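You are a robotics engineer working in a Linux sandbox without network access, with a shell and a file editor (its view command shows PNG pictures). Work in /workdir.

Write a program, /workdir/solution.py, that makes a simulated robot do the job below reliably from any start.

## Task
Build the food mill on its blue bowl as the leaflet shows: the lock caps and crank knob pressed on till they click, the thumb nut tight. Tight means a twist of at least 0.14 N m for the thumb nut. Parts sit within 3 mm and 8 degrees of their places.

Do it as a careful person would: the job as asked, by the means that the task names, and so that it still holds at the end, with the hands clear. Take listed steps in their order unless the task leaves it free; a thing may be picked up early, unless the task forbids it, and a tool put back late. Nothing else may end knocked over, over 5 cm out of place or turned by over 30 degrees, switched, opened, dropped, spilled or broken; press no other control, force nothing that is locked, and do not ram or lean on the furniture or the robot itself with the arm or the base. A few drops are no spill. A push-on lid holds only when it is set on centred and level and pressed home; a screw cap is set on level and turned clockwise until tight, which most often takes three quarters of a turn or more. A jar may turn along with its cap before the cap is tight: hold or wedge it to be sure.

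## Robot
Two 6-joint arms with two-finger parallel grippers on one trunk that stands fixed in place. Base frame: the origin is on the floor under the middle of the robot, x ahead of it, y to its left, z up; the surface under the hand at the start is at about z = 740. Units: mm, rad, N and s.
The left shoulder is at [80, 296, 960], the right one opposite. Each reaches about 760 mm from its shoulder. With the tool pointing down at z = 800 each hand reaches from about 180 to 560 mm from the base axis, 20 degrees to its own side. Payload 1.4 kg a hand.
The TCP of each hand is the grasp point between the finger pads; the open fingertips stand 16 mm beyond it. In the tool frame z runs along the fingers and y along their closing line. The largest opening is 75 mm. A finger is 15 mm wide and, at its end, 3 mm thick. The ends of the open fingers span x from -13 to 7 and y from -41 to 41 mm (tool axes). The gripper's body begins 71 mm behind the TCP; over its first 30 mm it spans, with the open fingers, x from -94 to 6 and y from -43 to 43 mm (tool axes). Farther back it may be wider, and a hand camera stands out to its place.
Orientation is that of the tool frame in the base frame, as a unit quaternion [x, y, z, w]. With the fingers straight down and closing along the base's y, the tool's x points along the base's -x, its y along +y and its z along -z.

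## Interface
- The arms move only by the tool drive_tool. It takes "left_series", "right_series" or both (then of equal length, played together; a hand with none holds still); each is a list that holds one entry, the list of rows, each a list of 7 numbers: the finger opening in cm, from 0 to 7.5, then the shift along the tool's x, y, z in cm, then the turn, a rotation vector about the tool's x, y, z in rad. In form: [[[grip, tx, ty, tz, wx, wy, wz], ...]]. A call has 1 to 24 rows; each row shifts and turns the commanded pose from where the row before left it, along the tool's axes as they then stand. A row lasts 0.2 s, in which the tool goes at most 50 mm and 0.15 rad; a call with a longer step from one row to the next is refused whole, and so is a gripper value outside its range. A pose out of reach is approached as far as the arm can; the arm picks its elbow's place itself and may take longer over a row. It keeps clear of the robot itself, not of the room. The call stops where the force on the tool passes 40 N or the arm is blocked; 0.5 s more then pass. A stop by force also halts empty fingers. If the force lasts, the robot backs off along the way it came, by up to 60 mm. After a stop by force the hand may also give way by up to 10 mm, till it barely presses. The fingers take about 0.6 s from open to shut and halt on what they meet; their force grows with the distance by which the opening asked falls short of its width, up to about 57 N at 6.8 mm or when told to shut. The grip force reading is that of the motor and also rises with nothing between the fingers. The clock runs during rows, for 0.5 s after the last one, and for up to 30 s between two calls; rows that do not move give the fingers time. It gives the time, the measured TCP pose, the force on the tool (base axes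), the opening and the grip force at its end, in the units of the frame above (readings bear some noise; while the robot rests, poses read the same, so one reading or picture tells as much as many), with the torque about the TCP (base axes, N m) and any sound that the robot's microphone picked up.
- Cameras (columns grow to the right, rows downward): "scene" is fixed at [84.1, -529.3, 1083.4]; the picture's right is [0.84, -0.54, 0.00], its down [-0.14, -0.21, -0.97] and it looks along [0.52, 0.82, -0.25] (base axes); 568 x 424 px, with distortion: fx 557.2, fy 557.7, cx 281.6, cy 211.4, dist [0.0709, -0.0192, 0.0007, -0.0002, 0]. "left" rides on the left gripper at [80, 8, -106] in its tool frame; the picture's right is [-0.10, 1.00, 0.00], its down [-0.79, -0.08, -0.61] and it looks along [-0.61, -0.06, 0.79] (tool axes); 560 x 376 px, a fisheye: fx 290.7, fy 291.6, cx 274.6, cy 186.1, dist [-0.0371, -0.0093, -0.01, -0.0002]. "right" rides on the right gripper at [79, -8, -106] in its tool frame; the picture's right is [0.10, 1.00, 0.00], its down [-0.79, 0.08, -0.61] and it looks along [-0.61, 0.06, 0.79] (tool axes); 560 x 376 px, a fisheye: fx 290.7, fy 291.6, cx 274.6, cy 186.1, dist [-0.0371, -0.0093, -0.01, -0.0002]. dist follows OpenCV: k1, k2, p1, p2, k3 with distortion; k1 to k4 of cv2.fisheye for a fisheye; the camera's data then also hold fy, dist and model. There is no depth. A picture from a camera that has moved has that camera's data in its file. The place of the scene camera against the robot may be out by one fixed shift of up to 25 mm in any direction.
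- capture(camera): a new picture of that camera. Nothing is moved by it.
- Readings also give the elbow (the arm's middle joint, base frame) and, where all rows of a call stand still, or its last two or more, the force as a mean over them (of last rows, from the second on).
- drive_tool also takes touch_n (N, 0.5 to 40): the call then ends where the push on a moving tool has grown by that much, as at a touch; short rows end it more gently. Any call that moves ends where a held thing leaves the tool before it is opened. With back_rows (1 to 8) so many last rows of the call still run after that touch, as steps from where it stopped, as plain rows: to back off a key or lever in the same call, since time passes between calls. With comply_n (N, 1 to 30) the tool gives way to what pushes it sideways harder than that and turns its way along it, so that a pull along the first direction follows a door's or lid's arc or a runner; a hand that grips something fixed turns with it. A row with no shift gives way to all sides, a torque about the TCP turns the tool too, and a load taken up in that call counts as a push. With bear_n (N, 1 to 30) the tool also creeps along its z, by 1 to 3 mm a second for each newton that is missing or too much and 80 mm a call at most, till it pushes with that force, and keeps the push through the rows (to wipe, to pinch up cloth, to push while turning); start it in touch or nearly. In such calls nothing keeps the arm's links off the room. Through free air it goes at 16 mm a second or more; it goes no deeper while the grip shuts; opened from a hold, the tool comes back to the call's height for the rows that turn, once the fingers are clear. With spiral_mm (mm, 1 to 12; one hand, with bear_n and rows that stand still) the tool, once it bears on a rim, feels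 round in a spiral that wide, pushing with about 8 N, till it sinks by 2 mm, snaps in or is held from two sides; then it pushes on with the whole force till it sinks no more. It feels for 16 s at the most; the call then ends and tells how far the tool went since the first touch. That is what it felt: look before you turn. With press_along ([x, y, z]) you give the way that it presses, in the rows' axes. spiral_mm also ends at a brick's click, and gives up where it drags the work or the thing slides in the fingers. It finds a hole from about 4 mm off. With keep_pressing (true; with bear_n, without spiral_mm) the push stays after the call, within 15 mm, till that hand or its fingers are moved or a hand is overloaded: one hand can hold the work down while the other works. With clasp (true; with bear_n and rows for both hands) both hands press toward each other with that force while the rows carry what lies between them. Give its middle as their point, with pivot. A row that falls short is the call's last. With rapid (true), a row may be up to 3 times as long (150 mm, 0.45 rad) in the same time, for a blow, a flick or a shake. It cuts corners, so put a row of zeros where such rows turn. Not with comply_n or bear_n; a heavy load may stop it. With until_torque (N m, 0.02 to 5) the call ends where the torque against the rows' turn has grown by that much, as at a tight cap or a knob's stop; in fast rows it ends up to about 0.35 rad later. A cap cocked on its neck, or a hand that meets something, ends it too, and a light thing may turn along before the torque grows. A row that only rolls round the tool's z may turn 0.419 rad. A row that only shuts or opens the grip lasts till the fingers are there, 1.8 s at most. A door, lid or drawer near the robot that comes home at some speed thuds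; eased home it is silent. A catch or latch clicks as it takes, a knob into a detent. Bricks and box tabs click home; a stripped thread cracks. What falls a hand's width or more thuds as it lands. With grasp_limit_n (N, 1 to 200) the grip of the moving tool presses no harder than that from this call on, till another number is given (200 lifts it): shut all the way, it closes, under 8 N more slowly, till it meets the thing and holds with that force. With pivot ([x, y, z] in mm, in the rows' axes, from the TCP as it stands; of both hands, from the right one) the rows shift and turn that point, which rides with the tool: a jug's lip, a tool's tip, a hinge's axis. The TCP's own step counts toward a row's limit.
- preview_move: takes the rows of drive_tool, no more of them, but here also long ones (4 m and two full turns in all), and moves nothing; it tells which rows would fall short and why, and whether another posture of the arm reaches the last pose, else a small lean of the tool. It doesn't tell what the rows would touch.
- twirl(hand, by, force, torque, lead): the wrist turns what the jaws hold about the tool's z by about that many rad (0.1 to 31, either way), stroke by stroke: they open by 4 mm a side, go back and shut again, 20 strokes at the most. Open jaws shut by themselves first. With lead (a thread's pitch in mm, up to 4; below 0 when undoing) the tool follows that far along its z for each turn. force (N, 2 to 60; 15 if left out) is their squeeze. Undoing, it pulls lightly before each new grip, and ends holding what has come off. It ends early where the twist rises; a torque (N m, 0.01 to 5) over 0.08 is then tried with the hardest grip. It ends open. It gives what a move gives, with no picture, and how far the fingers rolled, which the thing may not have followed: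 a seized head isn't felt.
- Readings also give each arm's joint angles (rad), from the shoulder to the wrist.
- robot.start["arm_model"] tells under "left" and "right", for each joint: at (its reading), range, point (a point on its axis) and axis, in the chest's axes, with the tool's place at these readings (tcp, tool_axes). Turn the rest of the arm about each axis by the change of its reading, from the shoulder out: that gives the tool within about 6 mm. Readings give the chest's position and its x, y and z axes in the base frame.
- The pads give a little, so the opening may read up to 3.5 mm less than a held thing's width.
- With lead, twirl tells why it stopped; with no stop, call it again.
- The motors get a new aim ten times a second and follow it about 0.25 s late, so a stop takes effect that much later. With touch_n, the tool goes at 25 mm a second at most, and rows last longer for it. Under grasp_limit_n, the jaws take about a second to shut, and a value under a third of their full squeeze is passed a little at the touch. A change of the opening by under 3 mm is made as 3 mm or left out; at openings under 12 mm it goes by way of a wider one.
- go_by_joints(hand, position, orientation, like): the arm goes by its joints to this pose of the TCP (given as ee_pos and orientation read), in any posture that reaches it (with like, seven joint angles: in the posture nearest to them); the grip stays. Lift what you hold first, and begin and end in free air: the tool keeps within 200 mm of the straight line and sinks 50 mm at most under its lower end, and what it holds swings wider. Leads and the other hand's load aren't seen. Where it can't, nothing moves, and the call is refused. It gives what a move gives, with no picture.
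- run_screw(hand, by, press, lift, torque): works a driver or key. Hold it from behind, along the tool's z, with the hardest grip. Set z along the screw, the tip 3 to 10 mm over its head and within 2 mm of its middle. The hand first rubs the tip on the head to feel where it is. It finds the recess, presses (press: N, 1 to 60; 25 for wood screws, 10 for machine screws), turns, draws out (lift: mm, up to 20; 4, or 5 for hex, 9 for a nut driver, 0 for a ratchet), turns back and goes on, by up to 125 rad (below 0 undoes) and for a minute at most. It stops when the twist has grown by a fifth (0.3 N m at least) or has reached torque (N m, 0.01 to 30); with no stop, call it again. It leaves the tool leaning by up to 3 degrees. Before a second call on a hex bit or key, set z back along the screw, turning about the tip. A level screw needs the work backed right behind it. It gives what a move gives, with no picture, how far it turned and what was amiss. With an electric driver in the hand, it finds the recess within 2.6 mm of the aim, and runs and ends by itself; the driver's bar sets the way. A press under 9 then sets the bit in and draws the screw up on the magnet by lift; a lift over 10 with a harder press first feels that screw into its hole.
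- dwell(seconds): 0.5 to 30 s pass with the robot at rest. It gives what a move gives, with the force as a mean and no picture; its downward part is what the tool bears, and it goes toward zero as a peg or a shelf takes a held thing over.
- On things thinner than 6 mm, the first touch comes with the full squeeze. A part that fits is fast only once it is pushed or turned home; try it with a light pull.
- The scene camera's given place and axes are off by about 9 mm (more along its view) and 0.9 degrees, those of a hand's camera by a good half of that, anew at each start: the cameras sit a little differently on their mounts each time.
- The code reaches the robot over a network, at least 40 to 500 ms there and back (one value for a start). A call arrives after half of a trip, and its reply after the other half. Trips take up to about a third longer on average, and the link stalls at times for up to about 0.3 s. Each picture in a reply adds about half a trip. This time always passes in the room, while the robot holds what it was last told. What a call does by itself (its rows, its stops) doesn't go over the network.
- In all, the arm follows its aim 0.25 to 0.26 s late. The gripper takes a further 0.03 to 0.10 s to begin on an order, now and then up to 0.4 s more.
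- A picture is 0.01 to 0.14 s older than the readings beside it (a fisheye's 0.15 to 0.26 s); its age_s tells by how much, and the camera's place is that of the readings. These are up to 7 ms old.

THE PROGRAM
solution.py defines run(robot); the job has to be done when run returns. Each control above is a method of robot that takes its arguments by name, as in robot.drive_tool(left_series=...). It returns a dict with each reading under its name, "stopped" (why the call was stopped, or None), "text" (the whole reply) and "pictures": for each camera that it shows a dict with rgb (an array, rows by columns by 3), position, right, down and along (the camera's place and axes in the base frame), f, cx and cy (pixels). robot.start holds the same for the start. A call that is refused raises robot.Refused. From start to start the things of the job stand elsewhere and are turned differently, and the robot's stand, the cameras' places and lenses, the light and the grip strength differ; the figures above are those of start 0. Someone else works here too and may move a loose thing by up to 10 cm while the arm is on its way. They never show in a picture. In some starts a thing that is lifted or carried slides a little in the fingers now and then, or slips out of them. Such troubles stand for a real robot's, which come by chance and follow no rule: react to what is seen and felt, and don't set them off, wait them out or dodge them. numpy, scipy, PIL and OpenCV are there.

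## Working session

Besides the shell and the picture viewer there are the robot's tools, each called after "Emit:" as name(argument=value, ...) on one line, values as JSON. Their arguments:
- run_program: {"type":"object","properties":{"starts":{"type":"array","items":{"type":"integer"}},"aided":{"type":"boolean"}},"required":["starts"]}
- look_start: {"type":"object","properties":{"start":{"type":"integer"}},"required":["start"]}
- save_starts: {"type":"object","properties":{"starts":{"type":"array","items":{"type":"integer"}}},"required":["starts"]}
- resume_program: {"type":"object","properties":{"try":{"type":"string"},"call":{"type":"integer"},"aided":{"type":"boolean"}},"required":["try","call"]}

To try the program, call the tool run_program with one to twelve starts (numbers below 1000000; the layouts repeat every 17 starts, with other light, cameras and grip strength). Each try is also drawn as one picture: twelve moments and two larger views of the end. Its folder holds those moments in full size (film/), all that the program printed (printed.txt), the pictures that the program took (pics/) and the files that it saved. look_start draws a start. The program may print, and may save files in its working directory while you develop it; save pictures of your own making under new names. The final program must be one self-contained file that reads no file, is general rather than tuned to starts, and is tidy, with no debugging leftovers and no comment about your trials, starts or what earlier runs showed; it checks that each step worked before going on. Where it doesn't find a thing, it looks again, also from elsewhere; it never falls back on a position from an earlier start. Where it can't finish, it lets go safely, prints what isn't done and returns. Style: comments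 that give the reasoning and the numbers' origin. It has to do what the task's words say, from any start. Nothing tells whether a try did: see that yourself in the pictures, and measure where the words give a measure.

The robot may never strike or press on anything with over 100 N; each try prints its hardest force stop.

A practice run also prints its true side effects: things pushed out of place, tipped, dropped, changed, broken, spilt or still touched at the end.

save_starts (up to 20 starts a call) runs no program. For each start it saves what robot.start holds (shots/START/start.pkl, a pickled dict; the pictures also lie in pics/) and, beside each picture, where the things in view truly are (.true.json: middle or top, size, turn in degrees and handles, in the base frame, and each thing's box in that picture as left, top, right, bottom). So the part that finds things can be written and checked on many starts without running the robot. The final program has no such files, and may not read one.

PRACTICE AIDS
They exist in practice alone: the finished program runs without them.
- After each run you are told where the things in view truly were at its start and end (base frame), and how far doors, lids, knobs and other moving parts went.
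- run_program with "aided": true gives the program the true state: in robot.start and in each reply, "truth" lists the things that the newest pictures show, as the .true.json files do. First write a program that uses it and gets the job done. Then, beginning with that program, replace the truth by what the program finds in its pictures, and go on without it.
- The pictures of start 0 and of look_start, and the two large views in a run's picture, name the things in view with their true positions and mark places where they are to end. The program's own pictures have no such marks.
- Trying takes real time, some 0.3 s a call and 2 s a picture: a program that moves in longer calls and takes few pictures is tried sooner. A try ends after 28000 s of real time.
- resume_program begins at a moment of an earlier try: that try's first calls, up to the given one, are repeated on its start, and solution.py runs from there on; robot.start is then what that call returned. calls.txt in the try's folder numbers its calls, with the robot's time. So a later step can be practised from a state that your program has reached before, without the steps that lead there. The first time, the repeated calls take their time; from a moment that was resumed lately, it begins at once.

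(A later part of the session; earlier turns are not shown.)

```bash
cd /workdir && cat src/k_build*; cat src/l_screw*
```

```text
# ----------------------------------------------------------------------------------------------
# Building the mill, in the leaflet's order.
# ----------------------------------------------------------------------------------------------

# For each part: what carries it, the height of its foot over that one's, how far above that
# seat it first meets the mill, and how high over the seat it is brought in.
SEATS = {'hopper': ('bowl', 44, 10, 45), 'disc': ('hopper', 3, 10, 90), 'rotor': ('disc', 3, 26, 85),
         'spring': ('rotor', 34, 65, 85), 'collar': ('rotor', 54, 45, 65), 'bridge': ('hopper', 71, 34, 55),
         'cap': ('hopper', 81, 11, 35), 'crank': ('rotor', 77.5, 21, 45), 'nut': ('rotor', 95.5, 4, 35),
         'knob': ('crank', 6, 19.5, 40)}
CLICKING = ('cap', 'knob')          # they stand 2 mm proud until they click, at 8 to 19 N
HEX = 60 * DEG                      # the crank sits on a hexagon of the shaft
ATTEMPTS = 6                        # for each part


class Builder:
    def __init__(self, robot):
        self.cell = Cell(robot)
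        self.finder = Finder(self.cell)
        self.porter = Porter(self.cell, self.finder)
        self.belief, self.hand = self.cell.belief, self.cell.left
        self.done = [self.cell.part('bowl')]
        self.shaken = False         # whether a setback may have moved the mill

    def carrier(self, part):
        return self.cell.part(SEATS[part.name][0])

    def goal(self, part):
        return self.carrier(part).pose @ part.seat

    def seats(self, part):
        """The poses that the part may take, in the frame of what carries it."""
        carrier, height = self.carrier(part).pose, SEATS[part.name][1]
        ahead = self.hand.heading_to(carrier[:3, 3]) - yaw_of(carrier)
        if part.name == 'hopper':
            # With the ears toward the left arm, the fingers later close across the bridge.
            return [frame(rot_z(ahead + a * DEG), height * UP) for a in (0, 15, -15)]
        if part.name == 'cap':
            # The far post first: the camera hangs low over the near one meanwhile.
            first = [p.seat[0, 3] for p in self.done if p.name == 'cap']
            return [shift(-first[0] if first else math.copysign(POST_X, math.cos(ahead)), 0, height)]
        if part.name == 'crank':
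            return [frame(rot_z(k * HEX), height * UP) for k in range(6)]
        return [shift(PIN_X * (part.name == 'knob'), 0, height)]

    # ---- keeping track of the mill

    def disturb(self, mm):
        """Admits that a touch may have shifted the mill, and moved what is loose in it."""
        steady = self.cell.part('bridge') in self.done
        play = {'bowl': ((1, 1, 0), 0), 'hopper': ((0.1, 0.1, 0), (0, 0, 1)), 'disc': ((0.4, 0.4, 0), 0),
                'rotor': (0, (0, 0, 3)) if steady else ((0.5, 0.5, 0), (0.4, 0.4, 3)), 'crank': (0, (0, 0, 3))}
        for part in self.done:
            if part.name in play:
                self.belief.loosen(part, mm * spreads(*play[part.name]))

    def expect_mill(self, *views):
        if not any(fit.good for view in views for part, fit in view.fits.items() if part in self.done):
            raise Setback('the mill is not where it was seen')

    def views_of_mill(self, height, distance):
        """Pictures of the mill from above, from one side after the other."""
        self.cell.park(self.cell.right)
        for pitch, aside in ((5, 0), (25, 25), (20, -25)):
            self.cell.go_see(self.hand, apply(self.cell.part('bowl').pose, height * UP), distance, pitch * DEG, aside * DEG)
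            yield self.cell.look(self.hand)

    def find_mill(self):
        """Makes sure where the mill stands and which way its ears point: a knock changes both."""
        cell = self.cell
        bowl, hopper, bridge = map(cell.part, ('bowl', 'hopper', 'bridge'))
        if hopper not in self.done:
            return self.porter.locate(bowl)
        views = []
        for view in self.views_of_mill(100, 300):
            views.append(view)
            before = self.belief.snapshot()
            for mm in (2, 8, 25):
                self.belief.loosen(bowl, spreads((mm, mm, 0), 0))
                if cell.measure(view, [hopper], 0.5)[hopper].good:
                    break
                self.belief.restore(before)
            if len(views) > 1 and self.finder.find_turn(bridge if bridge in self.done else hopper, views, hopper, math.pi):
                return
        raise Setback('the mill can\'t be made out')

    def find_crank(self):
        """Looks from above how the crank and the rotor stand; gives the angle between their hexagons."""
        rotor, crank = self.cell.part('rotor'), self.cell.part('crank')
        self.disturb(0.7)
        seat = frame(rot_z(round(yaw_of(crank.local) / HEX) * HEX), SEATS['crank'][1] * UP)
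        self.belief.put(crank, rotor, rotor.pose @ seat, spreads(0.5, (1, 1.5, 7)))
        views = []
        for view in self.views_of_mill(110, 220):
            views.append(view)
            if len(views) > 1 and self.finder.find_turn(crank, views, rotor):
                for each in views:
                    self.cell.measure(each, [rotor])
                return wrap(yaw_of(crank.local), HEX)
        raise Setback('the crank is not seen on the mill')

    # ---- putting a part on

    def bring(self, part):
        """Brings the part over its seat, with the other camera watching."""
        cell, porter, hand, carrier = self.cell, self.porter, self.hand, self.carrier(part)
        meets, rise = SEATS[part.name][2:]
        hold, goal = porter.approach(part, [carrier.pose @ seat for seat in self.seats(part)], rise)
        part.seat = inv(carrier.pose) @ goal
        porter.pick(hand, part, hold, 35 if part.parent is None else rise)
        cell.travel(hand, porter.tool_for(hand, raised(self.goal(part), rise)))
        self.disturb(0.5)
        self.expect_mill(porter.check_load(hand, [carrier]))
        hand.bound_for = [porter.tool_for(hand, raised(self.goal(part), z)) for z in (0, rise / 2)]
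        cell.go_see(cell.right, apply(self.goal(part), max(meets, rise - 30) * UP), 270 if part.name == 'hopper' else 230, 62 * DEG)
        hand.bound_for = []
        cell.look(cell.right, [carrier, part])

    def look_twice(self, part):
        """Each camera is unsure along its own line of sight; the two cross at about 60 degrees."""
        carrier = self.carrier(part)
        self.expect_mill(self.porter.check_load(self.hand, [carrier]), self.cell.look(self.cell.right, [carrier, part]))

    def insert(self, part):
        """Lowers the part until it rests on its seat. The bores have about 0.5 mm of play; where
        one catches, the hand feels for it, and failing that lifts the part and measures again."""
        porter, hand = self.porter, self.hand
        level = SEATS[part.name][2] + 3
        # The soft arm tells a height to about 2 mm.
        seated = 6.5 if part.name in CLICKING else 2.5 if part.name == 'nut' else 4.5
        for tries in range(6):
            hand.line(porter.tool_for(hand, raised(self.goal(part), level + 5)), 10)
            for looks in range(4):
                self.look_twice(part)
                goal = self.goal(part)
                if looks and norm((part.pose - goal)[:2, 3]) < 0.45:
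                    break
                porter.hover(hand, raised(goal, level), 0.4)
            height = porter.lower(hand, goal)
            if height > seated and (tries or part.name not in ('hopper', 'disc', 'bridge')):
                height = porter.feel(hand, goal)
                self.disturb(1.0)
                if height < seated:
                    porter.hover(hand, raised(goal, max(height, 1.0)), 1.0)
            if height < -5 and not self.cell.clicked:
                raise Setback(f'the {part.name} has passed beside its seat')
            if height < seated or self.cell.clicked:
                return
            level, hand.aim = height + 3, hand.state.q
            self.disturb(0.5)
        raise Setback(f'the {part.name} catches {height:.0f} mm over its seat')

    def press(self, part, T, point, most):
        """From the tool's pose T, pushes harder and harder with a point of the tool, until the part
        clicks or bears 'most'. The push leans toward the bowl's foot, so that it can't tip the mill."""
        hand = self.hand
        inward = (self.cell.part('bowl').pose - self.goal(part))[:3, 3] * (1, 1, 0)
        direction = unit(unit(inward) * (norm(inward) - 42) / 125 - UP)
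        q = hand.straight(T)[-1]
        for asked in range(12, 61, 6):      # about 0.6 of it arrives
            if self.cell.clicked or hand.force[2] > most:
                break
            hand.drive([hand.pushing(q, asked * direction, point)], 3)
            if hand.halted:
                return
        hand.drive([q], 2)

    def press_top(self, part):
        """Presses with the shut fingertips. Unlike a held part, a free one can't jam askew."""
        cell, hand = self.cell, self.hand
        cell.park(cell.right)
        hold = self.porter.plan(hand, part, [part.pose], 45)[1]
        if hold is None:
            raise Setback(f'there is no way to reach the {part.name}')
        R, corner = hold.at(part.pose)[:3, :3], np.array([FINGER_FRONT - 1.5, 0, 16])

        def touching(height):
            return frame(R, apply(part.pose, (part.shape.height + height) * UP) - R @ corner)

        cell.travel(hand, touching(30), 60)
        for height in (12, 5):
            if not cell.look(hand, [part]).fits[part].good:
                raise Setback(f'the {part.name} is not seen on the mill')
            hand.line(touching(height), 6)
        hand.set_grip(0, grasp_limit_n=15)
        hand.settle(touching(4), corner, 1.0)
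        self.press(part, touching(0), corner, 29)
        hand.line(raised(hand.pose, 40))
        if not cell.clicked:
            raise Setback(f'the {part.name} does not click')

    def check_seat(self, part):
        """Looks whether the part sits. Sideways its bore holds it; its height and lean may be amiss."""
        cell, carrier = self.cell, self.carrier(part)
        # A free crank droops by about 8 degrees until the nut is on.
        droop = 5 if part.name == 'crank' else 0
        highest = 4.5 if part.name in CLICKING else 2.5
        self.disturb(0.7)
        self.belief.loosen(part, spreads(1.5, (1.5, 1.5 + droop, 1.5)))
        self.belief.assume(carrier, part, part.seat, spreads((0.6, 0.6, FREE), FREE))
        seen, height, lean = False, FREE, FREE
        for hand, pitch in ((cell.left, None), (cell.right, None), (cell.left, 5), (cell.left, 30)):
            if pitch is not None:
                if seen and abs(height) < highest and lean < 5 + 2 * droop:
                    break
                self.belief.loosen(part, spreads((0, 0, 2), (2, 2, 0)))
                cell.go_see(hand, part.middle, 200, pitch * DEG)
            seen |= cell.look(hand, [carrier, part]).fits[part].good
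            off = inv(part.seat) @ part.local
            height, lean = off[2, 3], tilt_of(off) / DEG
        if not seen:
            raise Setback(f'the {part.name} is not seen on the mill')
        if abs(height) > highest or lean > 5 + 2 * droop:
            raise Setback(f'the {part.name} sits {height:.1f} mm high and leans by {lean:.0f} degrees')
        self.belief.assume(carrier, part, part.seat, spreads((0.5, 0.5, 0.3), (0.3, FREE if droop else 0.3, FREE)))

    def present_crank(self):
        """The knob comes with the hand nearly level, whose camera would meet the mill if the
        crank's pin stood on the far side. So the shaft is turned on by its nut."""
        crank = self.cell.part('crank')
        for _ in range(3):
            off = wrap(yaw_of(crank.pose) - self.hand.heading_to(crank.pose[:3, 3]) - math.pi)
            if abs(off) < 85 * DEG:
                return
            Screwing(self, self.cell.part('nut')).turn_on((off - 45 * DEG) % (2 * math.pi))
            self.find_crank()

    def centre_crank(self, knob):
        """The hexagon has 10 degrees of play to either side, and the nut drags the crank to the
        end of it. So the crank is turned back to the middle by its knob."""
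        hand, rotor = self.hand, self.cell.part('rotor')
        for _ in range(4):
            askew = self.find_crank()
            if abs(askew) < 4 * DEG:
                return
            hold = self.porter.plan(hand, knob, [knob.pose], 45)[1]
            if hold is None:
                raise Setback('there is no way to hold the knob')
            self.porter.close_on(hand, knob, hold, 15)
            hand.line(turning(rotor.middle, -askew) @ hand.pose, 3)
            hand.set_grip(hand.state.opening + 14)
            hand.line(raised(hand.pose, 45))
        raise Setback(f'the crank stays {askew / DEG:.0f} degrees askew on the shaft')

    def stays(self, part):
        """Whether an earlier attempt has left the part on so far that pulling it off might lift the mill."""
        if part.parent is not self.carrier(part) or part.name not in ('nut', *CLICKING):
            return False
        if self.cell.clicked:
            return True
        self.belief.loosen(part, spreads((0.5, 0.5, 2), 0))
        self.porter.locate(part)
        return part.parent is not None and (part.name == 'nut' or part.local[2, 3] < part.seat[2, 3] + 4.5)

    def mount(self, part):
        """Puts the part on, going on from wherever an earlier attempt has left it."""
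        if self.shaken or part.name in ('hopper', 'bridge'):
            self.find_mill()
        if part.name == 'knob' or part.name == 'nut' and self.shaken:
            self.find_crank()
        self.shaken = False
        if not self.stays(part):
            if part.name == 'knob':
                self.present_crank()
            self.bring(part)
            self.insert(part)
            if part.name in CLICKING:
                self.press(part, self.porter.tool_for(self.hand, self.goal(part)), PADS[:3, 3], 20)
            if part.name != 'nut':
                self.porter.let_go(self.hand, self.carrier(part), 16 if part.name == 'hopper' else 10,
                                   70 if part.name == 'disc' else 45)
        if part.name == 'nut':
            return Screwing(self, part).run()
        self.check_seat(part)
        if part.name in CLICKING and not self.cell.clicked:
            self.press_top(part)
        if part.name == 'knob':
            self.centre_crank(part)

    # ---- setbacks

    def withdraw(self, hand, blind):
        """Takes off any push, lifts the hand clear, and puts back on the table what it holds."""
        hand.bound_for = []
        hand.drive([hand.state.q], 1)
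        part = hand.load
        if part is not None and (hand.emptied() or self.cell.clicked):
            self.belief.attach(part, self.carrier(part) if self.cell.clicked else None)
            hand.load = None
        if hand.load is None:
            hand.set_grip(min(hand.state.opening + 12, 75))
        # What is held may still be on the shaft, 65 mm down it at most.
        for rise in (90, 70, 45, 20):
            if hand.pose[2, 3] + rise < 1020 and hand.reach(raised(hand.pose, rise), hand.state.q, 0.2) is not None:
                hand.line(raised(hand.pose, rise), 12)
                break
        if hand.load is not None:
            self.porter.put_back(hand, blind)

    def recover(self):
        """Frees both hands; gives whether they are empty."""
        self.shaken = True
        for hand in self.cell.hands:
            for tries in range(4):
                try:
                    self.withdraw(hand, blind=tries > 1)
                    break
                except Setback as setback:
                    print(f'While clearing the {hand.side} hand: {setback}.')
        return all(hand.load is None for hand in self.cell.hands)

    def persist(self, step, *arguments):
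        """Tries a step until it works; gives whether it did."""
        for _ in range(ATTEMPTS):
            try:
                step(*arguments)
                return True
            except Setback as setback:
                print(f'Setback: {setback}.')
                if not self.recover():
                    break
        return False

    def clear_hands(self):
        for hand in self.cell.hands:
            self.cell.park(hand)

    def build(self):
        if self.persist(self.finder.survey):
            for part in self.cell.parts[1:]:
                self.cell.clicked = False
                if not self.persist(self.mount, part):
                    break
                self.done.append(part)
        self.persist(self.clear_hands)
        missing = [part.name for part in self.cell.parts if part not in self.done]
        print('Not put on: ' + ', '.join(missing) + '.' if missing else 'The food mill is built.')


# ----------------------------------------------------------------------------------------------
# The thumb nut.
# ----------------------------------------------------------------------------------------------

NUT_HOME, THREAD = 89.0, 1.0        # the nut's foot over the rotor's when screwed down; the pitch
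# N m beyond the friction of a free stroke. The task asks for 0.14; the readings scatter by 0.03.
TIGHT = 0.19
# The rotor turns along unless it is pushed onto the sieve: each N holds about 6.5 N mm there,
# and the robot stops at 40 N.
FIRM = 34


class Screwing:
    """Screws the thumb nut down and tightens it. The mill stands too far off for the tool to
    point straight down, so the leaning tool swings about the shaft, stroke by stroke."""

    def __init__(self, builder, nut):
        self.builder, self.cell, self.belief, self.hand, self.nut = builder, builder.cell, builder.belief, builder.hand, nut
        self.rotor = self.cell.part('rotor')
        if self.hand.load is None:
            builder.porter.grasp(self.hand, nut, builder.porter.approach(nut, [nut.pose], 45)[0])
        self.belief.attach(nut, self.rotor)
        self.hand.load = None
        self.belief.assume(self.rotor, nut, frame(rot_z(yaw_of(nut.local)), nut.local[2, 3] * UP),
                           spreads((0.3, 0.3, FREE), (0.2, 0.2, FREE)))
        self.cell.park(self.cell.right)
        self.heading = self.hand.heading_to(nut.middle)
        self.angle = wrap(yaw_of(self.hand.pose) + math.pi - self.heading)
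        self.hold = inv(frame(rot_z(self.heading + self.angle), nut.pose[:3, 3])) @ self.hand.pose

    def pose(self, angle):
        return frame(rot_z(self.heading + angle), self.nut.pose[:3, 3]) @ self.hold

    def widest(self, side):
        """How far the tool can swing to that side."""
        hand = self.hand
        for limit in np.arange(70, -31, -10) * side * DEG:
            try:
                path = hand.arc(self.pose, self.angle, limit + side * 4 * DEG)
            except Setback:
                continue
            if hand.reach(self.pose(limit + side * 4 * DEG), path[-1], 0.7) is not None and hand.allowed(path):
                return limit
        raise Setback('there is no room to turn the nut')

    def stand_up(self):
        """Leans the open hand as little as a wide swing allows: the soft wrist then gives least
        under a push."""
        self.swing(0.0)
        for pitch in range(14, 47, 4):
            self.hold = pinch(pitch * DEG, *PINCH['nut'][1:])
            poses = self.pose(-55 * DEG), self.pose(55 * DEG), raised(self.pose(0.0), 45)
            if all(self.hand.reach(T, margin=0.7) is not None for T in poses):
                break
        self.hand.line(self.pose(0.0))

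    def stroke(self, to, push, step=FREE, enough=FREE):
        """Turns the held nut while pushing down, until the last three twists are enough.
        Gives the twists read after each step."""
        hand, asked, twists = self.hand, 1.5 * push, []
        start = hand.pose
        q = hand.straight(self.pose(self.angle))[-1]
        for _ in range(4):
            hand.drive([hand.pushing(q, -asked * UP)], 2)
            if push < 10 or hand.force[2] > push - 2 or hand.halted:
                break
            asked += 1.2 * (push - hand.force[2])
        for a in np.linspace(self.angle, to, 2 + int(abs(to - self.angle) / step))[1:]:
            if not hand.halted:
                hand.drive([hand.pushing(q, -asked * UP) for q in hand.arc(self.pose, self.angle, a, min(step / 2, 6 * DEG))])
            if hand.halted or push > 10 and hand.force[2] < push / 3:
                hand.aim = hand.state.q
                raise Setback(f'turning the nut was stopped: {hand.halted or "the push was lost"}')
            self.angle = a
            twists.append(hand.torque[2] + cross((hand.pose[:3, 3] - self.nut.pose[:3, 3]) / 1000, hand.force)[2])
            if len(twists) > 2 and np.mean(twists[-3:]) > enough:
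                break
        hand.drive(hand.straight(self.pose(self.angle)), 2)
        sunk = THREAD * wrap(yaw_of(start) - yaw_of(hand.pose)) / (2 * math.pi)
        self.nut.local = raised(self.nut.local, -min(sunk, self.proud()))
        hand.set_grip(PINCH['nut'][0] + 10)
        return twists

    def proud(self):
        return self.nut.local[2, 3] - NUT_HOME

    def swing(self, angle):
        self.hand.follow(self.hand.arc(self.pose, self.angle, angle))
        self.angle = angle

    def regrip(self, angle, look=True):
        hand = self.hand
        self.swing(angle)
        if look:
            self.measure()
        hand.settle(self.pose(angle), PADS[:3, 3], 1.0, 3)
        hand.set_grip(0, grasp_limit_n=HARDEST)
        if abs(hand.state.opening - PINCH['nut'][0] + 1) > 3:
            raise Setback(f'the fingers closed to {hand.state.opening} mm on the nut')

    def measure(self):
        self.builder.disturb(1.2)
        self.belief.loosen(self.nut, spreads((0.3, 0.3, 0.5), 0))
        return self.cell.look(self.hand, [self.nut]).fits[self.nut].good

    def run_down(self, low, high):
        """Light strokes, till the nut is within a turn of home. Gives the twist read meanwhile."""
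        twists = []
        for count in range(45):
            self.regrip(high, count % 2 == 0)
            twists += self.stroke(low, 6, 25 * DEG if count < 4 else FREE)
            if count > 0 and self.proud() < 0.8:
                return float(np.median(twists))
        raise Setback('the nut does not go down the thread')

    def tighten(self, low, high, friction):
        """Turns on under a firm push until the twist has risen to TIGHT."""
        for _ in range(10):
            self.regrip(high)
            if np.mean(self.stroke(low, FIRM, 6 * DEG, friction + TIGHT)[-3:]) > friction + TIGHT:
                return
        raise Setback('the nut does not get tight')

    def leave(self):
        self.swing(0.0)
        self.measure()
        self.hand.line(raised(self.hand.pose, 45))

    def run(self):
        # A first stroke starts the thread before the nut is let go.
        self.stroke(self.widest(-1), 6)
        self.stand_up()
        swing = self.widest(-1), self.widest(1)
        self.tighten(*swing, self.run_down(*swing))
        self.leave()
        if self.proud() > 2:
            raise Setback(f'the nut is tight {self.proud():.1f} mm short of the crank')

    def turn_on(self, by):
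        """Turns the tight nut, and the shaft with it, clockwise."""
        self.hand.set_grip(PINCH['nut'][0] + 10)
        self.stand_up()
        low, high = self.widest(-1), self.widest(1)
        strokes = math.ceil(by / (high - low))
        for _ in range(strokes):
            self.regrip(by / strokes / 2 + (low + high) / 2)
            self.stroke(self.angle - by / strokes, 6)
        self.leave()


def run(robot):
    Builder(robot).build()
```

```bash
cd /workdir && cat dev/debug.py dev/debug2.py dev/full.py dev/x18.py; cat show.sh ck.py mock2.py; ls runs | tail -30
```

```text
import pickle, time
np.set_printoptions(precision=2, suppress=True, linewidth=200)
TRUE={'mill bowl':'bowl','mill hopper':'hopper','sieve disc':'disc','mill rotor':'rotor','rotor spring':'spring','spring collar':'collar','mill bridge':'bridge','lock cap':'cap','mill crank':'crank','thumb nut':'nut','crank knob':'knob'}
def true_pose(t):
    T=frame(rot_z(t['yaw']*DEG),[t['centre'][0],t['centre'][1],TABLE]); n=TRUE[t['name']]
    if n=='crank': T=T@shift(-22)
    if n=='knob': T=T@frame(rot_z(math.pi))@frame(rot_y(math.pi/2),[-15.75,0,11])
    return T
class Recorder:
    def __init__(s,robot): s.robot=robot; s.start=robot.start; s.log=[]; s.previews=[]; s.Refused=robot.Refused; s.truth={}; s.count=0; s.note(robot.start)
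    def note(s,r):
        s.newest=r.get('truth',getattr(s,'newest',[]))
        for t in r.get('truth',[]): s.truth[(t['name'],tuple(t['centre']))]=t
    def __getattr__(s,name):
        def f(**kw):
            r=getattr(s.robot,name)(**kw); s.count+=1
            if name=='preview_move':
                s.previews.append(r['text'])
                return r
            s.log.append((name,kw,r)); s.note(r); return r
        return f
    def save(s): pickle.dump(dict(start=s.start,log=s.log,previews=s.previews),open('log.pkl','wb'))
def overlay(view,fits,k=2):
    im=cv2.resize(np.uint8(255*(view.rgb[:,:,::-1]/255)**0.75),None,fx=k,fy=k,interpolation=cv2.INTER_CUBIC)
    for th,f in fits.items():
        if len(f.X)==0: continue
        uv=view.pixel(apply(f.pose,f.X)); col=(0,255,0) if getattr(f,'good',True) else (0,0,255)
        for p in uv: cv2.circle(im,tuple(np.int32(((p+.5)*k-.5)*8)),6,col,-1,cv2.LINE_AA,3)
        cv2.putText(im,'%.2f'%f.match,tuple(np.int32(uv.min(0)*k)),0,.4,(255,0,0))
    return im
def sheet(ims,n,fn='v/a.png'):
    ims=list(ims)
    while len(ims)%n: ims.append(ims[0]*0)
    cv2.imwrite(fn,np.vstack([np.hstack(ims[i:i+n]) for i in range(0,len(ims),n)]))
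def init_truth(cell,truths,noise=0):
    free=list(cell.parts)
    for t in truths:
        if t['name'] not in TRUE: continue
        p=next((p for p in free if p.name==TRUE[t['name']]),None)
        if p is None: continue
        free.remove(p); T=true_pose(t)
        cell.belief.put(p,None,T,np.full(6,1e-3)); cell.belief.loosen(p,spreads((2,2,.15),(.1,.1,2)),shift(*T[:3,3]))
def replay(run):
    """cell with a fake robot, and the run's views"""
    L=pickle.load(open(f'/workdir/runs/{run}/log.pkl','rb'))
    class R: start=L['start']
    cell=Cell(R); V=[]; T={}
    for t in L['start'].get('truth',[]): T[(t['name'],tuple(t['centre']))]=t
    for i,(n,k,r) in enumerate(L['log']):
        for t in r.get('truth',[]): T[(t['name'],tuple(t['centre']))]=t
        if n=='capture':
            R.capture=lambda **kw:r; v=getattr(cell,k['camera']).photograph(); v.truth=r.get('truth'); v.index=i; V.append(v)
        else:
            for h in cell.hands: h.take_in(r)
    return cell,V,list(T.values())
import os,sys,types
def film(cell):
    """keeps an overlay of every look"""
    if hasattr(Cell,'_m'): return
    Cell._m=Cell.measure; os.makedirs('ov',exist_ok=True)
    def measure(self,view,things):
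        fits=Cell._m(self,view,things); n=len(self.robot.log)
        cv2.imwrite('ov/%04d_%s.jpg'%(n,view.hand.side),overlay(view,fits),[1,92]); return fits
    Cell.measure=measure
def tell(cell,*names):
    for p in cell.parts:
        if p.name in names:
            c=apply(p.pose,p.shape.middle); ts=[t for t in cell.robot.newest if TRUE.get(t['name'])==p.name]
            t=min(ts,key=lambda t:norm(t['centre']-c)) if ts else None
            print('   [%d]'%len(cell.robot.log),p.name,'est',c,'yaw %.1f tilt %.1f foot %.1f'%(yaw_of(p.pose)/DEG,tilt_of(p.pose)/DEG,p.pose[2,3]),'| true',t and (t['centre'],t['yaw'],t['tilt'],t['foot_top_z']))
def dump_cell(cell):
    ix=lambda n: None if n is None else cell.belief.nodes.index(n)
    d=dict(P=cell.belief.P,start=cell.robot.start0,n=cell.robot.base+cell.robot.count,nodes=[],clutter=[(c.spread,c.height,T) for c,T in cell.clutter],wall=cell.wall)
    for n in cell.belief.nodes:
        if isinstance(n,Hand): d['nodes'].append(dict(errors=n.errors,slack_at=n.slack_at,aim=n.aim,grip=n.grip,load=ix(n.load),state=(n.state.read,n.state.q,n.state.opening)))
        else: d['nodes'].append(dict(local=n.local,parent=ix(n.parent),known=n.known))
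    return d
def checkpoint(cell,name):
    d=dump_cell(cell); pickle.dump(d,open('ck_%s.pkl'%name,'wb')); print('CHECKPOINT',name,'call',d['n'])
def begin(robot,ck=None):
    rec=Recorder(robot); rec.start0=robot.start; rec.base=0
    if ck:
        d=pickle.load(open(ck,'rb')); rec.start=rec.start0=d['start']; rec.base=d['n']
    cell=Cell(rec); film(cell)
    if ck:
        cell.belief.P=d['P']; N=cell.belief.nodes; cell.wall=d['wall']; cell.clutter=[(Shape(rod(r,0,h)),T) for r,h,T in d['clutter']]
        for n,e in zip(N,d['nodes']):
            for k,v in e.items():
                if k in('load','parent'): v=None if v is None else N[v]
                if k=='state': v=Reading(*v)
                setattr(n,k,v)
    return cell
def aided_survey(cell):
    Porter(cell).park(cell.right)
    for hand,sg in zip(cell.hands,(1,-1)):
        for x,y,g in ((380,330,75),(560,330,35),(520,100,75),(360,100,35)) if sg>0 else ((380,-150,75),(580,-120,35),(520,60,75),(380,60,35)):
            cell.go_see(hand,np.array([x,y,TABLE]),300,(12 if x>450 else -5)*DEG,g)
            cell.views=getattr(cell,'views',[])+[hand.photograph()]
        Porter(cell).park(hand)
    init_truth(cell,list(cell.robot.truth.values()))
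    for v in cell.views:
        cell.measure_fingers(v); eye=v.hand.camera.pose_at(v.states)
        th=[p for p in cell.parts if p.known and angle_between(p.pose[:3,3]-eye[:3,3],eye[:3,2])<50*DEG and norm(p.pose[:3,3]-eye[:3,3])<420]
        th.sort(key=lambda p:-p.shape.radius/norm(p.pose[:3,3]-eye[:3,3])); cell.measure(v,th)
    for t in cell.robot.truth.values():
        if t['name'] not in TRUE and 'leaflet' not in t['name']: cell.clutter.append((Shape(rod(max(t['size'][:2])/2,0,t['size'][2])),shift(*t['centre'][:2],TABLE)))
    cell.wall=max(p.pose[1,3]+p.shape.spread for p in cell.parts)+45

def extra(r):
    import re
    return [l for l in r['text'].split('\n') if not re.match(r'(left_|right_|chest|clock|left joints|right joints|stops so far)',l)] or ''
def lower(P,hand,goal,heights,wait=2,**kw):
    part=hand.load
    for h in heights:
        T=P.tool_for(hand,raised(goal(),h))
        r=hand.drive(hand.keeping_lag(hand.straight(T,4)),wait,**kw)
        print('  lower',h,'at',apply(inv(goal()),part.pose[:3,3]),'F',hand.force,'lag',hand.chain.pose(hand.aim)[:3,3]-hand.state.read[:3,3],extra(r))
    return apply(inv(goal()),part.pose[:3,3])[2]
def spiral(hand,goal,force=8,mm=4):
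    r=hand.drive([],2,bear_n=force,spiral_mm=mm,press_along=(hand.pose[:3,:3].T@-UP).tolist())
    print('  spiral at',apply(inv(goal()),hand.load.pose[:3,3]),'F',hand.force,r['clock'],extra(r))
    return apply(inv(goal()),hand.load.pose[:3,3])[2]
def watch(cell,point,things,dist=200,pitch=62):
    cell.go_see(cell.right,point,dist,pitch*DEG,75); cell.look(cell.right,things)
import functools, inspect
class Stop(Exception): pass
def nm(x):
    if isinstance(x,Thing): return x.name
    if isinstance(x,Hand): return x.side[0]
    if isinstance(x,(float,np.floating)): return '%.2f'%x
    if isinstance(x,(int,str,bool,np.bool_)) or x is None: return str(x)
    if isinstance(x,(list,tuple)) and len(x)<10: return '['+','.join(nm(y) for y in x)+']'
    return '.'
def say(*a): print('[%d]'%len(REC.log),*a,file=LOG); LOG.flush()
def hook(cls,name,after=None,before=None):
    f=getattr(cls,name)
    @functools.wraps(f)
    def g(self,*a,**k):
        if before: before(self,*a,**k)
        r=f(self,*a,**k)
        if after: after(self,r,*a,**k)
        return r
    setattr(cls,name,g)
def truth_of(name,near=None):
    ts=[t for t in REC.newest if TRUE.get(t['name'])==name]
    return None if not ts else ts[0] if near is None else min(ts,key=lambda t:norm(t['centre']-near))
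def tr(p):
    t=truth_of(p.name,p.middle)
    return '%s est %s y%.0f t%.1f z%.1f'%(p.name,p.middle.round(1),yaw_of(p.pose)/DEG,tilt_of(p.pose)/DEG,p.pose[2,3])+(' true %s y%.0f t%d z%.0f'%(np.int32(t['centre']),t['yaw'],t['tilt'],t['foot_top_z'][0]) if t else '')
def dump(b):
    c=b.cell; N=c.belief.nodes; ix=lambda n:None if n is None else N.index(n)
    d=dict(P=c.belief.P,start=REC.start0,n=REC.base+REC.count,nodes=[],clutter=[vars(x) for x,_ in c.clutter],cell={k:v for k,v in vars(c).items() if isinstance(v,(int,float,np.floating))},
           tints={h.side:t for h,t in b.finder.table_tints.items()},done=[ix(p) for p in b.done],shaken=b.shaken)
    for n in N:
        e={k:v for k,v in vars(n).items() if k not in('belief','chain','cell','cache','camera','shape','hold')}
        for k in('load','parent'):
            if k in e: e[k]=ix(e[k])
        if 'state' in e: e['state']=(n.state.read,n.state.q,n.state.opening)
        d['nodes'].append(e)
    return d
def mark(b,name):
    d=dump(b); pickle.dump(d,open('ck_%s.pkl'%name,'wb')); say('CHECKPOINT',name,'call',d['n'],'cpu %.0f'%time.process_time(),'clock',[r.get('clock') for n,k,r in REC.log if 'clock' in r][-1:])
def restore(b,d):
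    c=b.cell; N=c.belief.nodes; c.belief.P=d['P']; vars(c).update(d['cell']); c.clutter=[]
    for v in d['clutter']:
        x=Clutter.__new__(Clutter); vars(x).update(v); c.clutter.append((x,np.eye(4)))
    b.finder.table_tints={getattr(c,s):t for s,t in d['tints'].items()}; b.done=[N[i] for i in d['done']]; b.done+=[p for p in c.parts[:1] if p not in b.done]; b.shaken=d.get('shaken',False)
    for n,e in zip(N,d['nodes']):
        for k,v in e.items():
            if k in('load','parent'): v=None if v is None else N[v]
            if k=='state': v=Reading(*v)
            setattr(n,k,v)
    for p in b.done[1:]:
        if p.seat is None: p.seat=p.local.copy()
    c.clicked=False
def instrument():
    os.makedirs('ov',exist_ok=True)
    def looked(s,v,hand,things=()):
        cv2.imwrite('ov/%04d_%s.jpg'%(len(REC.log),hand.side),overlay(v,v.fits),[1,90])
        say('  look',hand.side[0],' '.join('%s:%.2f%s'%(p.name[:3],f.match,'' if f.good else '!') for p,f in v.fits.items()))
    hook(Cell,'look',looked)
    def called(s,r,control,**k):
        if control=='preview_move': return
        e=[l for l in (extra(r) or []) if l and not l.startswith(('picture','left:','right:','left camera','right camera'))] if control!='capture' else []
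        if e: say('  !!',str(e)[:400])
    hook(Cell,'call',called)
    hook(Finder,'survey',lambda s,r:say('survey front %.0f wall %.0f missing'%(s.cell.front,s.cell.wall),[p.name for p in s.cell.parts if not p.known]))
    hook(Finder,'search',None,lambda s,p,*a,**k:say('SEARCH',p.name))
    hook(Finder,'find',lambda s,r,p,*a,**k:s.cell.clutter and say(' find',r,tr(p)))
    hook(Porter,'pick',lambda s,r,h,p,hold,*a:say(' picked',h.side,'open',h.state.opening,'slid',(twist_of(hold.tool@p.local)/spreads(1,1)).round(1)),
         lambda s,h,p,hold,*a:say(' pick',h.side,'pitch %.0f'%(math.acos(-hold.at(p.pose)[2,2])/DEG),tr(p)))
    hook(Porter,'hover',lambda s,r,h,pose,w:say('  hover miss',(h.load.pose[:3,3]-pose[:3,3]).round(1),'F',h.force))
    hook(Cell,'admit_surprise',lambda s,r,h,t,mm:say('  SURPRISE',h.side[0],t.name))
    hook(Builder,'look_twice',lambda s,r,p:(lambda c:say('  seen at',(p.pose[:3,3]-c.pose[:3,3]).round(1) if p.name not in('cap','knob') else (inv(c.pose)@p.pose)[:3,3].round(1),'tilt %.1f'%(tilt_of(p.pose)/DEG),'play %.2f'%(s.hand.errors[24]/DEG)))(s.carrier(p)))
    hook(Porter,'lower',lambda s,r,h,pose:say(' lower',h.load.name,'-> %.1f'%r,'at',(h.load.pose[:3,3]-pose[:3,3]).round(1),'F',h.force))
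    hook(Builder,'press',lambda s,r,*a:say(' pressed',s.cell.clicked,[x[2].get('left_mean force') for x in REC.log[-4:]]))
    hook(Builder,'check_seat',lambda s,r,p:say(' left',tr(p),'|',tr(s.cell.part('hopper'))))
    hook(Porter,'feel',lambda s,r,h,pose:say(' feel',h.load.name,'-> %.1f'%r,'at',(h.load.pose[:3,3]-pose[:3,3]).round(1),'F',h.force))
    def crankinfo(s,r):
        y=lambda n:(truth_of(n) or {}).get('yaw',np.nan); c=s.cell
        say(' crank askew %.1f (true %.0f)'%(r/DEG,wrap(y('crank')-y('rotor'),60)),'crank %.0f/%.0f rotor %.0f/%.0f'%(yaw_of(c.part('crank').pose)/DEG,y('crank'),yaw_of(c.part('rotor').pose)/DEG,y('rotor')),'sd %.1f'%(math.sqrt(c.belief.spread(c.part('rotor'),c.part('crank'))[5,5])/DEG),'nut-rot %.0f'%wrap(y('nut')-y('rotor'),360))
    hook(Builder,'find_crank',crankinfo)
    hook(Builder,'find_mill',lambda s,r:say(' mill',tr(s.cell.part('hopper' if len(s.done)>1 else 'bowl'))))
    hook(Builder,'press_top',None,lambda s,p:say(' PRESS TOP'))
    hook(Cell,'take',None,lambda s,h,share,path,*a:share<0.8 and say(' tight way',h.side,'%.2f'%share))
    hook(Screwing,'tighten',None,lambda s,lo,hi,f:(say(' friction %.3f pitch %.0f'%(f,math.acos(-s.hold[2,2])/DEG)),mark(s.builder,'tighten')))
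    hook(Screwing,'widest',lambda s,r,side:say('  widest %.0f'%(r/DEG)))
    Setback.__init__=lambda s,t:(Exception.__init__(s,t),say('SETBACK',t) if not 'turn is out' in t else 0)[0]
    hook(Builder,'withdraw',None,lambda s,h,blind:say('WITHDRAW',h.side,nm(h.load),blind))
    hook(Builder,'mount',None,lambda s,p:(say('==',p.name),mark(s,'%d_%d'%(s.cell.parts.index(p),len(REC.log)))))
    hook(Screwing,'run',None,lambda s:mark(s.builder,'screw'))
    hook(Screwing,'stroke',lambda s,r,to,push,*a:say('  stroke',push,np.array(r),'F',REC.log[-4][2]['left_wrist_force']))
    def nutinfo(s,r):
        y=lambda n:(truth_of(n) or {}).get('yaw',np.nan)
        say('  nut over rotor %.1f'%s.nut.local[2,3],'true z',(truth_of('nut') or {}).get('foot_top_z'),'nut-rot %.0f rot %.0f crank %.0f (%.0f) bowl %.0f'%(wrap(y('nut')-y('rotor'),360),y('rotor'),y('crank'),wrap(y('crank')-y('rotor'),60),y('bowl')),tr(s.cell.part('hopper')))
    hook(Screwing,'measure',nutinfo)
def start(robot,ck=None):
    global REC,LOG
    REC=Recorder(robot); REC.start0=robot.start; REC.base=0; LOG=open('trace.txt','w')
    if ck:
        d=pickle.load(open(ck,'rb')); REC.start=REC.start0=d['start']; REC.base=d['n']
    instrument(); b=Builder(REC)
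    if ck: restore(b,d)
    return b
def finish():
    for n,k,r in REC.log:
        if n!='capture': r.pop('pictures',None)
    REC.save()
def run(robot):
    global ATTEMPTS
    ATTEMPTS=4
    b=start(robot)
    try: b.build()
    except Exception as e:
        import traceback; traceback.print_exc(file=LOG); print('FAILED',repr(e))
    finally: mark(b,'end'); finish()
def run(robot):
    import glob
    global ATTEMPTS
    ATTEMPTS=2
    for s in (39,41,45):
        ck=glob.glob('/workdir/runs/028_start%d/ck_10_*.pkl'%s)[0]
        if norm(np.array(pickle.load(open(ck,'rb'))['nodes'][0]['state'][0][:3,3])-robot.start['left_ee_pos'])<1: break
    b=start(robot,ck)
    try:
        for p in b.cell.parts[10:]:
            if b.persist(b.mount,p): b.done.append(p)
        b.clear_hands()
    except Exception as e:
        import traceback; traceback.print_exc()
    finally: mark(b,'end'); finish()
#!/bin/bash
# condensed trace
grep -vE "  look|hover miss|seen at|CHECKPOINT" /workdir/runs/$1/trace.txt | sed -E 's/hopper est.*true/hop/; s/true z//' | cut -c1-${2:-170}
from lib import *
exec(compile(open('/workdir/dev/debug2.py').read(),'debug2','exec'),globals())
class Dummy:
    class Refused(Exception): pass
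    def __init__(s,start): s.start=start
    def preview_move(s,**k): return dict(text='every row')
def load(run,name):
    f=sorted(glob.glob(f'/workdir/runs/{run}/ck_{name}*.pkl'))[-1]; d=pickle.load(open(f,'rb')); b=Builder(Dummy(d['start'])); restore(b,d); return b
def goals(b,part): c=b.cell.part(SEATS[part.name][0]); return [c.pose@s for s in b.seats(part)]
# kinematic stand-in from a survey checkpoint: perfect tracking, vision always agrees
from ck import *
import traceback
from scipy.spatial.transform import Rotation as Rot
class Fake:
    class Refused(Exception): pass
    def __init__(s,b):
        s.b=b; s.T={h.side:h.state.read for h in b.cell.hands}; s.q={h.side:h.state.q for h in b.cell.hands}; s.rows=0
        for h in b.cell.hands: h.aim=h.state.q; h.force=np.zeros(3); h.torque=np.zeros(3)
    def preview_move(s,**k): return dict(text='every row')
    def drive_tool(s,**k):
        out={}
        for h in s.b.cell.hands:
            side=h.side; rows=k.get(side+'_series',[[]])[0]; assert len(rows)<=24; s.rows+=len(rows)
            for r in rows:
                assert 0<=r[0]<=7.5 and norm(r[1:4])<5 and norm(r[4:])<.15,r
                s.T[side]=s.T[side]@pose_of(np.array(r[1:])*(10,10,10,1,1,1)); s.q[side]=h.chain.solve(s.T[side],s.q[side]); assert h.chain.room(s.q[side])>-0.02
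                out.update({side+'_opening':r[0]*10 or s.width,side+'_ee_pos':s.T[side][:3,3],side+'_orientation':Rot.from_matrix(s.T[side][:3,:3]).as_quat(),side+'_joint angles':np.insert(s.q[side],2,0),side+'_wrist_force':[0,0,0],side+'_torque':[0,0,0]})
        return dict(out,stopped=None,text='')
class F: good=True; match=1.; seen=1.; X=[]
class V:
    def __init__(s,c): s.fits={p:F for p in c.parts}
Cell.look=lambda self,hand,things=():V(self)
Cell.measure=lambda self,view,things,*a:{t:F for t in things}
Finder.find_turn=lambda *a:True
Finder.orient=lambda s,hand,part:s.cell.go_see(hand,part.middle,210,25*DEG,0.7*wrap(math.atan2(part.pose[1,2],part.pose[0,2])-hand.heading_to(part.middle),math.pi))
def low(s,hand,pose): s.hover(hand,pose,1); return 0.0
Porter.lower=low
def press(s,part,T,point,most):
    s.cell.clicked=most>25
Builder.press=press
Hand.pushing=lambda s,q,*a:q
_t=Screwing.tighten
Screwing.tighten=lambda s,lo,hi,f:OUT.append('swing %.0f %.0f p%.0f'%(lo/DEG,hi/DEG,math.acos(-s.hold[2,2])/DEG)) or s.regrip(hi) or s.stroke(lo,6)
def rd(s,lo,hi): s.nut.local[2,3]=89; return 0
Screwing.run_down=rd
OUT=[]
_u=Screwing.turn_on
Screwing.turn_on=lambda s,by:(OUT.append("turn %.0f"%(by/DEG)),_u(s,by),s.belief.spin(s.rotor,-by))
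Finder.search=lambda s,p,*a:1/0
hook(Porter,'close_on',None,lambda s,h,p,hold,f:(setattr(s.cell.robot,'width',hold.width),OUT.append('%s%s%.0f'%(p.name[:3],'' if h.side=='left' else 'R',math.acos(-hold.at(p.pose)[2,2])/DEG))))
hook(Cell,'take',None,lambda s,h,share,path,*a:share<0.8 and OUT.append('(%s %.2f)'%(h.side[0],share)))
for run in sys.argv[1:]:
    b=load(run,'1_'); b.cell.robot=Fake(b); t0=time.time(); OUT.clear()
    try:
        for p in b.cell.parts[1:]:
            b.cell.clicked=False; b.mount(p); b.done.append(p)
        b.clear_hands()
    except Exception as e: OUT.append('FAILED '+p.name+' '+repr(e)); traceback.print_exc(limit=-4)
    print(run,'L%d'%(int(run.split('start')[1])%17),'%.0fs'%(time.time()-t0),b.cell.robot.rows,*OUT,flush=True)
030_start41
031_start41
032_start41
033_start45
034_start45
035_start45
036_start46
036_start47
036_start48
036_start49
036_start50
036_start51
036_start52
036_start53
036_start54
036_start55
036_start56
036_start57
037_start58
037_start59
037_start60
037_start61
037_start62
037_start63
037_start64
037_start65
037_start66
037_start67
037_start68
037_start69
```

```bash
cd /workdir && cp -r src src_b037 && ./show.sh 037_start61 200 | tail -50; echo; ./show.sh 037_start66 300 | head -40
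```

```text
[104]  pick left pitch 22 disc est [360.4 -59.6 754.3] y30 t0.1 z740.1 true [362 -58 754] y-43 t0 z740
[114]  picked left open 10.7 slid [-0.1  0.  -0.1 -0.2  0.2 -0. ]
[150]  lower disc -> 2.2 at [-0.5 -0.6  0. ] F [-3.8   2.25  5.98]
[156]  left disc est [463.5  63.7 801.6] y31 t0.8 z787.4 true [464  68 801] y-42 t0 z787 | hop [464  69 830] y151 t0 z784
[156] == rotor
[160]  pick left pitch 40 rotor est [ 526.7 -116.3  789.5] y119 t0.3 z740.0 true [ 528 -111  790] y-60 t0 z740
[172]  picked left open 10.0 slid [ 1.7  0.9  2.9  0.1 -0.4 -0. ]
[228]  lower rotor -> 1.8 at [ 0.1 -0.5  0.3] F [-1.12  0.85  3.52]
[235]  left rotor est [463.8  62.9 840. ] y121 t0.1 z790.5 true [464  68 840] y-58 t0 z790 | hop [464  69 830] y151 t0 z784
[235] == spring
[241]  pick left pitch 22 spring est [ 419.5 -130.1  750. ] y3 t0.1 z740.1 true [ 421 -125  750] y-20 t0 z740
[257]   SURPRISE l bridge
[257]  picked left open 14.2 slid [-2.3  3.5 -3.6  2.2  1.2 -0.1]
[300]  lower spring -> 1.4 at [ 0.5  0.2 -0.3] F [ 0.3  -0.41  5.49]
[306]  left spring est [465.   62.7 834.1] y32 t0.3 z824.2 true [465  68 834] y9 t0 z824 | hop [464  69 830] y151 t0 z784
[306] == collar
[309]  pick left pitch 22 collar est [284.4 300.3 745. ] y-1 t0.0 z740.0 true [285 304 745] y160 t0 z740
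[319]  picked left open 20.7 slid [ 0.4  0.4 -0.6 -0.2  0.1  0. ]
[353]  lower collar -> 1.4 at [ 0.1  0.4 -1.1] F [-1.02  1.26  8.43]
[359]  left collar est [465.6  62.5 849.5] y-74 t0.4 z844.5 true [466  68 849] y87 t0 z844 | hop [464  69 830] y151 t0 z784
[359] == bridge
[365]  mill hop [464  69 830] y151 t0 z784
[369]  pick left pitch 40 bridge est [ 355.5 -195.5  745.6] y152 t0.1 z740.6 true [ 356 -190  745] y-28 t0 z740
[369]  tight way left 0.16
[369] SETBACK no clear way for the left arm
[369] WITHDRAW left None False
[373] WITHDRAW right None False
[377] == bridge
[382]  mill hop [464  69 830] y151 t0 z784
[387]  pick left pitch 40 bridge est [ 355.3 -195.7  745.6] y152 t0.1 z740.6 true [ 356 -190  745] y-28 t0 z740
[387]  tight way left 0.15
[387] SETBACK no clear way for the left arm
[387] WITHDRAW left None False
[391] WITHDRAW right None False
[395] == bridge
[400]  mill hop [464  69 830] y151 t0 z784
[404]  pick left pitch 40 bridge est [ 355.3 -195.   745.6] y152 t0.1 z740.6 true [ 356 -190  745] y-28 t0 z740
[404]  tight way left 0.18
[404] SETBACK no clear way for the left arm
[404] WITHDRAW left None False
[408] WITHDRAW right None False
[412] == bridge
[418]  mill hop [464  69 830] y151 t0 z784
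[422]  pick right pitch 22 bridge est [ 355.3 -194.7  745.6] y152 t0.1 z740.6 true [ 356 -190  745] y-28 t0 z740
[436]  picked right open 19.9 slid [ 1.  -0.1  0.6 -0.1 -0.6  0.4]
[443]  lower bridge -> 3.1 at [-0.9  0.1  0.1] F [-1.34 -2.15 10.6 ]
[448]  pick left pitch 22 bridge est [357.9 -65.5 745.1] y-159 t0.1 z740.1 true [369 -55 745] y21 t0 z740
[452] SETBACK the bridge is not where it was seen
[452] WITHDRAW left None False
[456] WITHDRAW right None False

[23] survey front 232 wall 418 missing []
[23] == hopper
[26]  mill bowl est [481.1  92.7 770.9] y-1 t0.1 z739.9 true [481  92 771] y-96 t0 z740
[28]  pick left pitch 30 hop [573 341 786] y44 t0 z740
[38]  picked left open 3.0 slid [-0.  -0.7  0.7  0.7  0.1 -0.7]
[70]  lower hopper -> 1.9 at [ 0.9  1.5 -0.4] F [-1.   -0.17  5.68]
[77]  left hop [482  92 830] y-12 t0 z784
[77] == disc
[82]  pick left pitch 34 disc est [ 316.2 -214.4  754.1] y1 t0.2 z739.8 true [ 317 -215  754] y116 t0 z740
[86] SETBACK the disc is not where it was seen
[86] WITHDRAW left None False
[90] WITHDRAW right None False
[94] == disc
[94]  tight way right 0.66
[102]  mill hop [482  92 830] y-12 t0 z784
[107]  pick left pitch 34 disc est [ 317.4 -215.7  754. ] y2 t0.2 z739.8 true [ 317 -215  754] y116 t0 z740
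[107]  tight way left 0.33
[109]   !! ['the left forearm leant on something, up to 5 N']
[111]   !! ['the left forearm leant on something, up to 8 N']
[113]   SURPRISE l rotor
[119]   !! ['the left forearm leant on something, up to 12 N']
[122]   SURPRISE l rotor
[122]  picked left open 10.6 slid [-0.6  0.   3.3 -0.1  0.2 -0. ]
[122]  tight way left -0.18
[122] SETBACK no clear way for the left arm
[122] WITHDRAW left disc False
[123]   !! ['the left forearm leant on something, up to 6 N']
[124]   !! ['the left forearm leant on something, up to 14 N']
[124]  tight way left 0.40
[126]   !! ['stopped in row 14 (right hand): the force on the tool passed its limit at 40 N (the readings are from after the stop) (hand on the other arm); the commanded pose is now the measured one']
[126] SETBACK the left arm was stopped: stopped in row 14 (right hand): the force on the tool passed its limit at 40 N (the readings are from after the stop) (hand on the other arm); the commanded pose is now the measured one
[126] WITHDRAW left disc False
[136]  lower disc -> 4.3 at [ 1.  -0.5  2.2] F [-1.53  3.16  7.6 ]
[140] WITHDRAW right None False
[144] == disc
[145]   !! ['the left forearm leant on something, up to 7 N']
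[145]  tight way left 0.46
[146]   !! ['the left forearm leant on something, up to 7 N']
[151]  mill hop [482  92 830] y-12 t0 z784
[156]  pick left pitch 34 disc est [ 320.6 -218.5  754.1] y-4 t0.3 z739.8 true [ 319 -216  754] y116 t0 z740
```

```bash
cd /workdir && ./show.sh 037_start58 220 | tail -32; echo; ./show.sh 037_start64 220 | tail -22
```

```text
[993]   widest 70
[995]   nut over rotor 88.7  [879.0, 901.0] nut-rot 88 rot -69 crank -15 (-6) bowl -105 hop [487 227 830] y2 t0 z784
[1005]   stroke 6 [0.09] F [-2.4, -0.9, 6.5]
[1008]   nut over rotor 89.4  [879.0, 901.0] nut-rot 88 rot 163 crank -143 (-6) bowl -105 hop [487 227 830] y2 t0 z784
[1014]  crank askew -4.8 (true -6) crank -143/-143 rotor -18/163 sd 0.5 nut-rot 88
[1021]  pick left pitch 22 knob est [387.2 489.5 750.9] y19 t90.0 z750.9 true [390 483 751] y-162 t88 z739
[1036]  picked left open 20.9 slid [ 0.3 -0.2 -0.  -0.3 -1.5 -0. ]
[1037]   !! ['stopped in row 6 (left hand): the held thing left the tool; the commanded pose is now the measured one']
[1037] SETBACK the left arm was stopped: stopped in row 6 (left hand): the held thing left the tool; the commanded pose is now the measured one
[1037] WITHDRAW left knob False
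[1041] WITHDRAW right None False
[1045] == knob
[1051]  mill hop [487 227 830] y2 t0 z784
[1055]  crank askew -4.7 (true -6) crank -143/-143 rotor -18/163 sd 0.5 nut-rot 88
[1058] SEARCH knob
[1067]  find True knob est [470.2 503.5 750.9] y-127 t90.0 z750.9 true [473 498 751] y114 t90 z738
[1072] SETBACK there is no way to hold the knob
[1072] WITHDRAW left None False
[1076] WITHDRAW right None False
[1080] == knob
[1087]  mill hop [487 227 830] y2 t0 z784
[1092]  crank askew -5.1 (true -6) crank -143/-143 rotor -18/163 sd 0.5 nut-rot 88
[1099] SETBACK there is no way to hold the knob
[1099] WITHDRAW left None False
[1103] WITHDRAW right None False
[1107] == knob
[1117]  mill hop [487 227 830] y2 t0 z784
[1123]  crank askew -4.8 (true -6) crank -143/-143 rotor -18/163 sd 0.5 nut-rot 88
[1123]  tight way left 0.78
[1131] SETBACK there is no way to hold the knob
[1131] WITHDRAW left None False
[1135] WITHDRAW right None False

[398]  find False bridge est [483.2 -99.9 894.5] y10 t7.2 z889.5 true [453 -72 751] y-170 t90 z740
[418]  find False bridge est [483.2 -99.8 894.5] y10 t7.2 z889.5 true [453 -72 751] y-170 t90 z740
[434]  find False bridge est [483.2 -99.8 894.6] y10 t7.2 z889.5 true [453 -72 751] y-170 t90 z740
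[434] SETBACK the bridge is nowhere to be seen
[434] WITHDRAW left None False
[438] WITHDRAW right None False
[442] == bridge
[448]  mill hop [551 141 830] y-32 t0 z784
[448] SEARCH bridge
[468]  find False bridge est [ 483.1 -100.   894.6] y10 t7.2 z889.6 true [453 -72 751] y-170 t90 z740
[483]  find False bridge est [483.1 -99.9 894.6] y10 t7.2 z889.6 true [453 -72 751] y-170 t90 z740
[483] SETBACK the bridge is nowhere to be seen
[483] WITHDRAW left None False
[487] WITHDRAW right None False
[491] == bridge
[497]  mill hop [551 141 830] y-32 t0 z784
[497] SEARCH bridge
[515]  find False bridge est [ 483.1 -100.   894.6] y10 t7.2 z889.6 true [453 -72 751] y-170 t90 z740
[529]  find False bridge est [ 483.1 -100.   894.6] y10 t7.2 z889.6 true [453 -72 751] y-170 t90 z740
[529] SETBACK the bridge is nowhere to be seen
[529] WITHDRAW left None False
[533] WITHDRAW right None False
```

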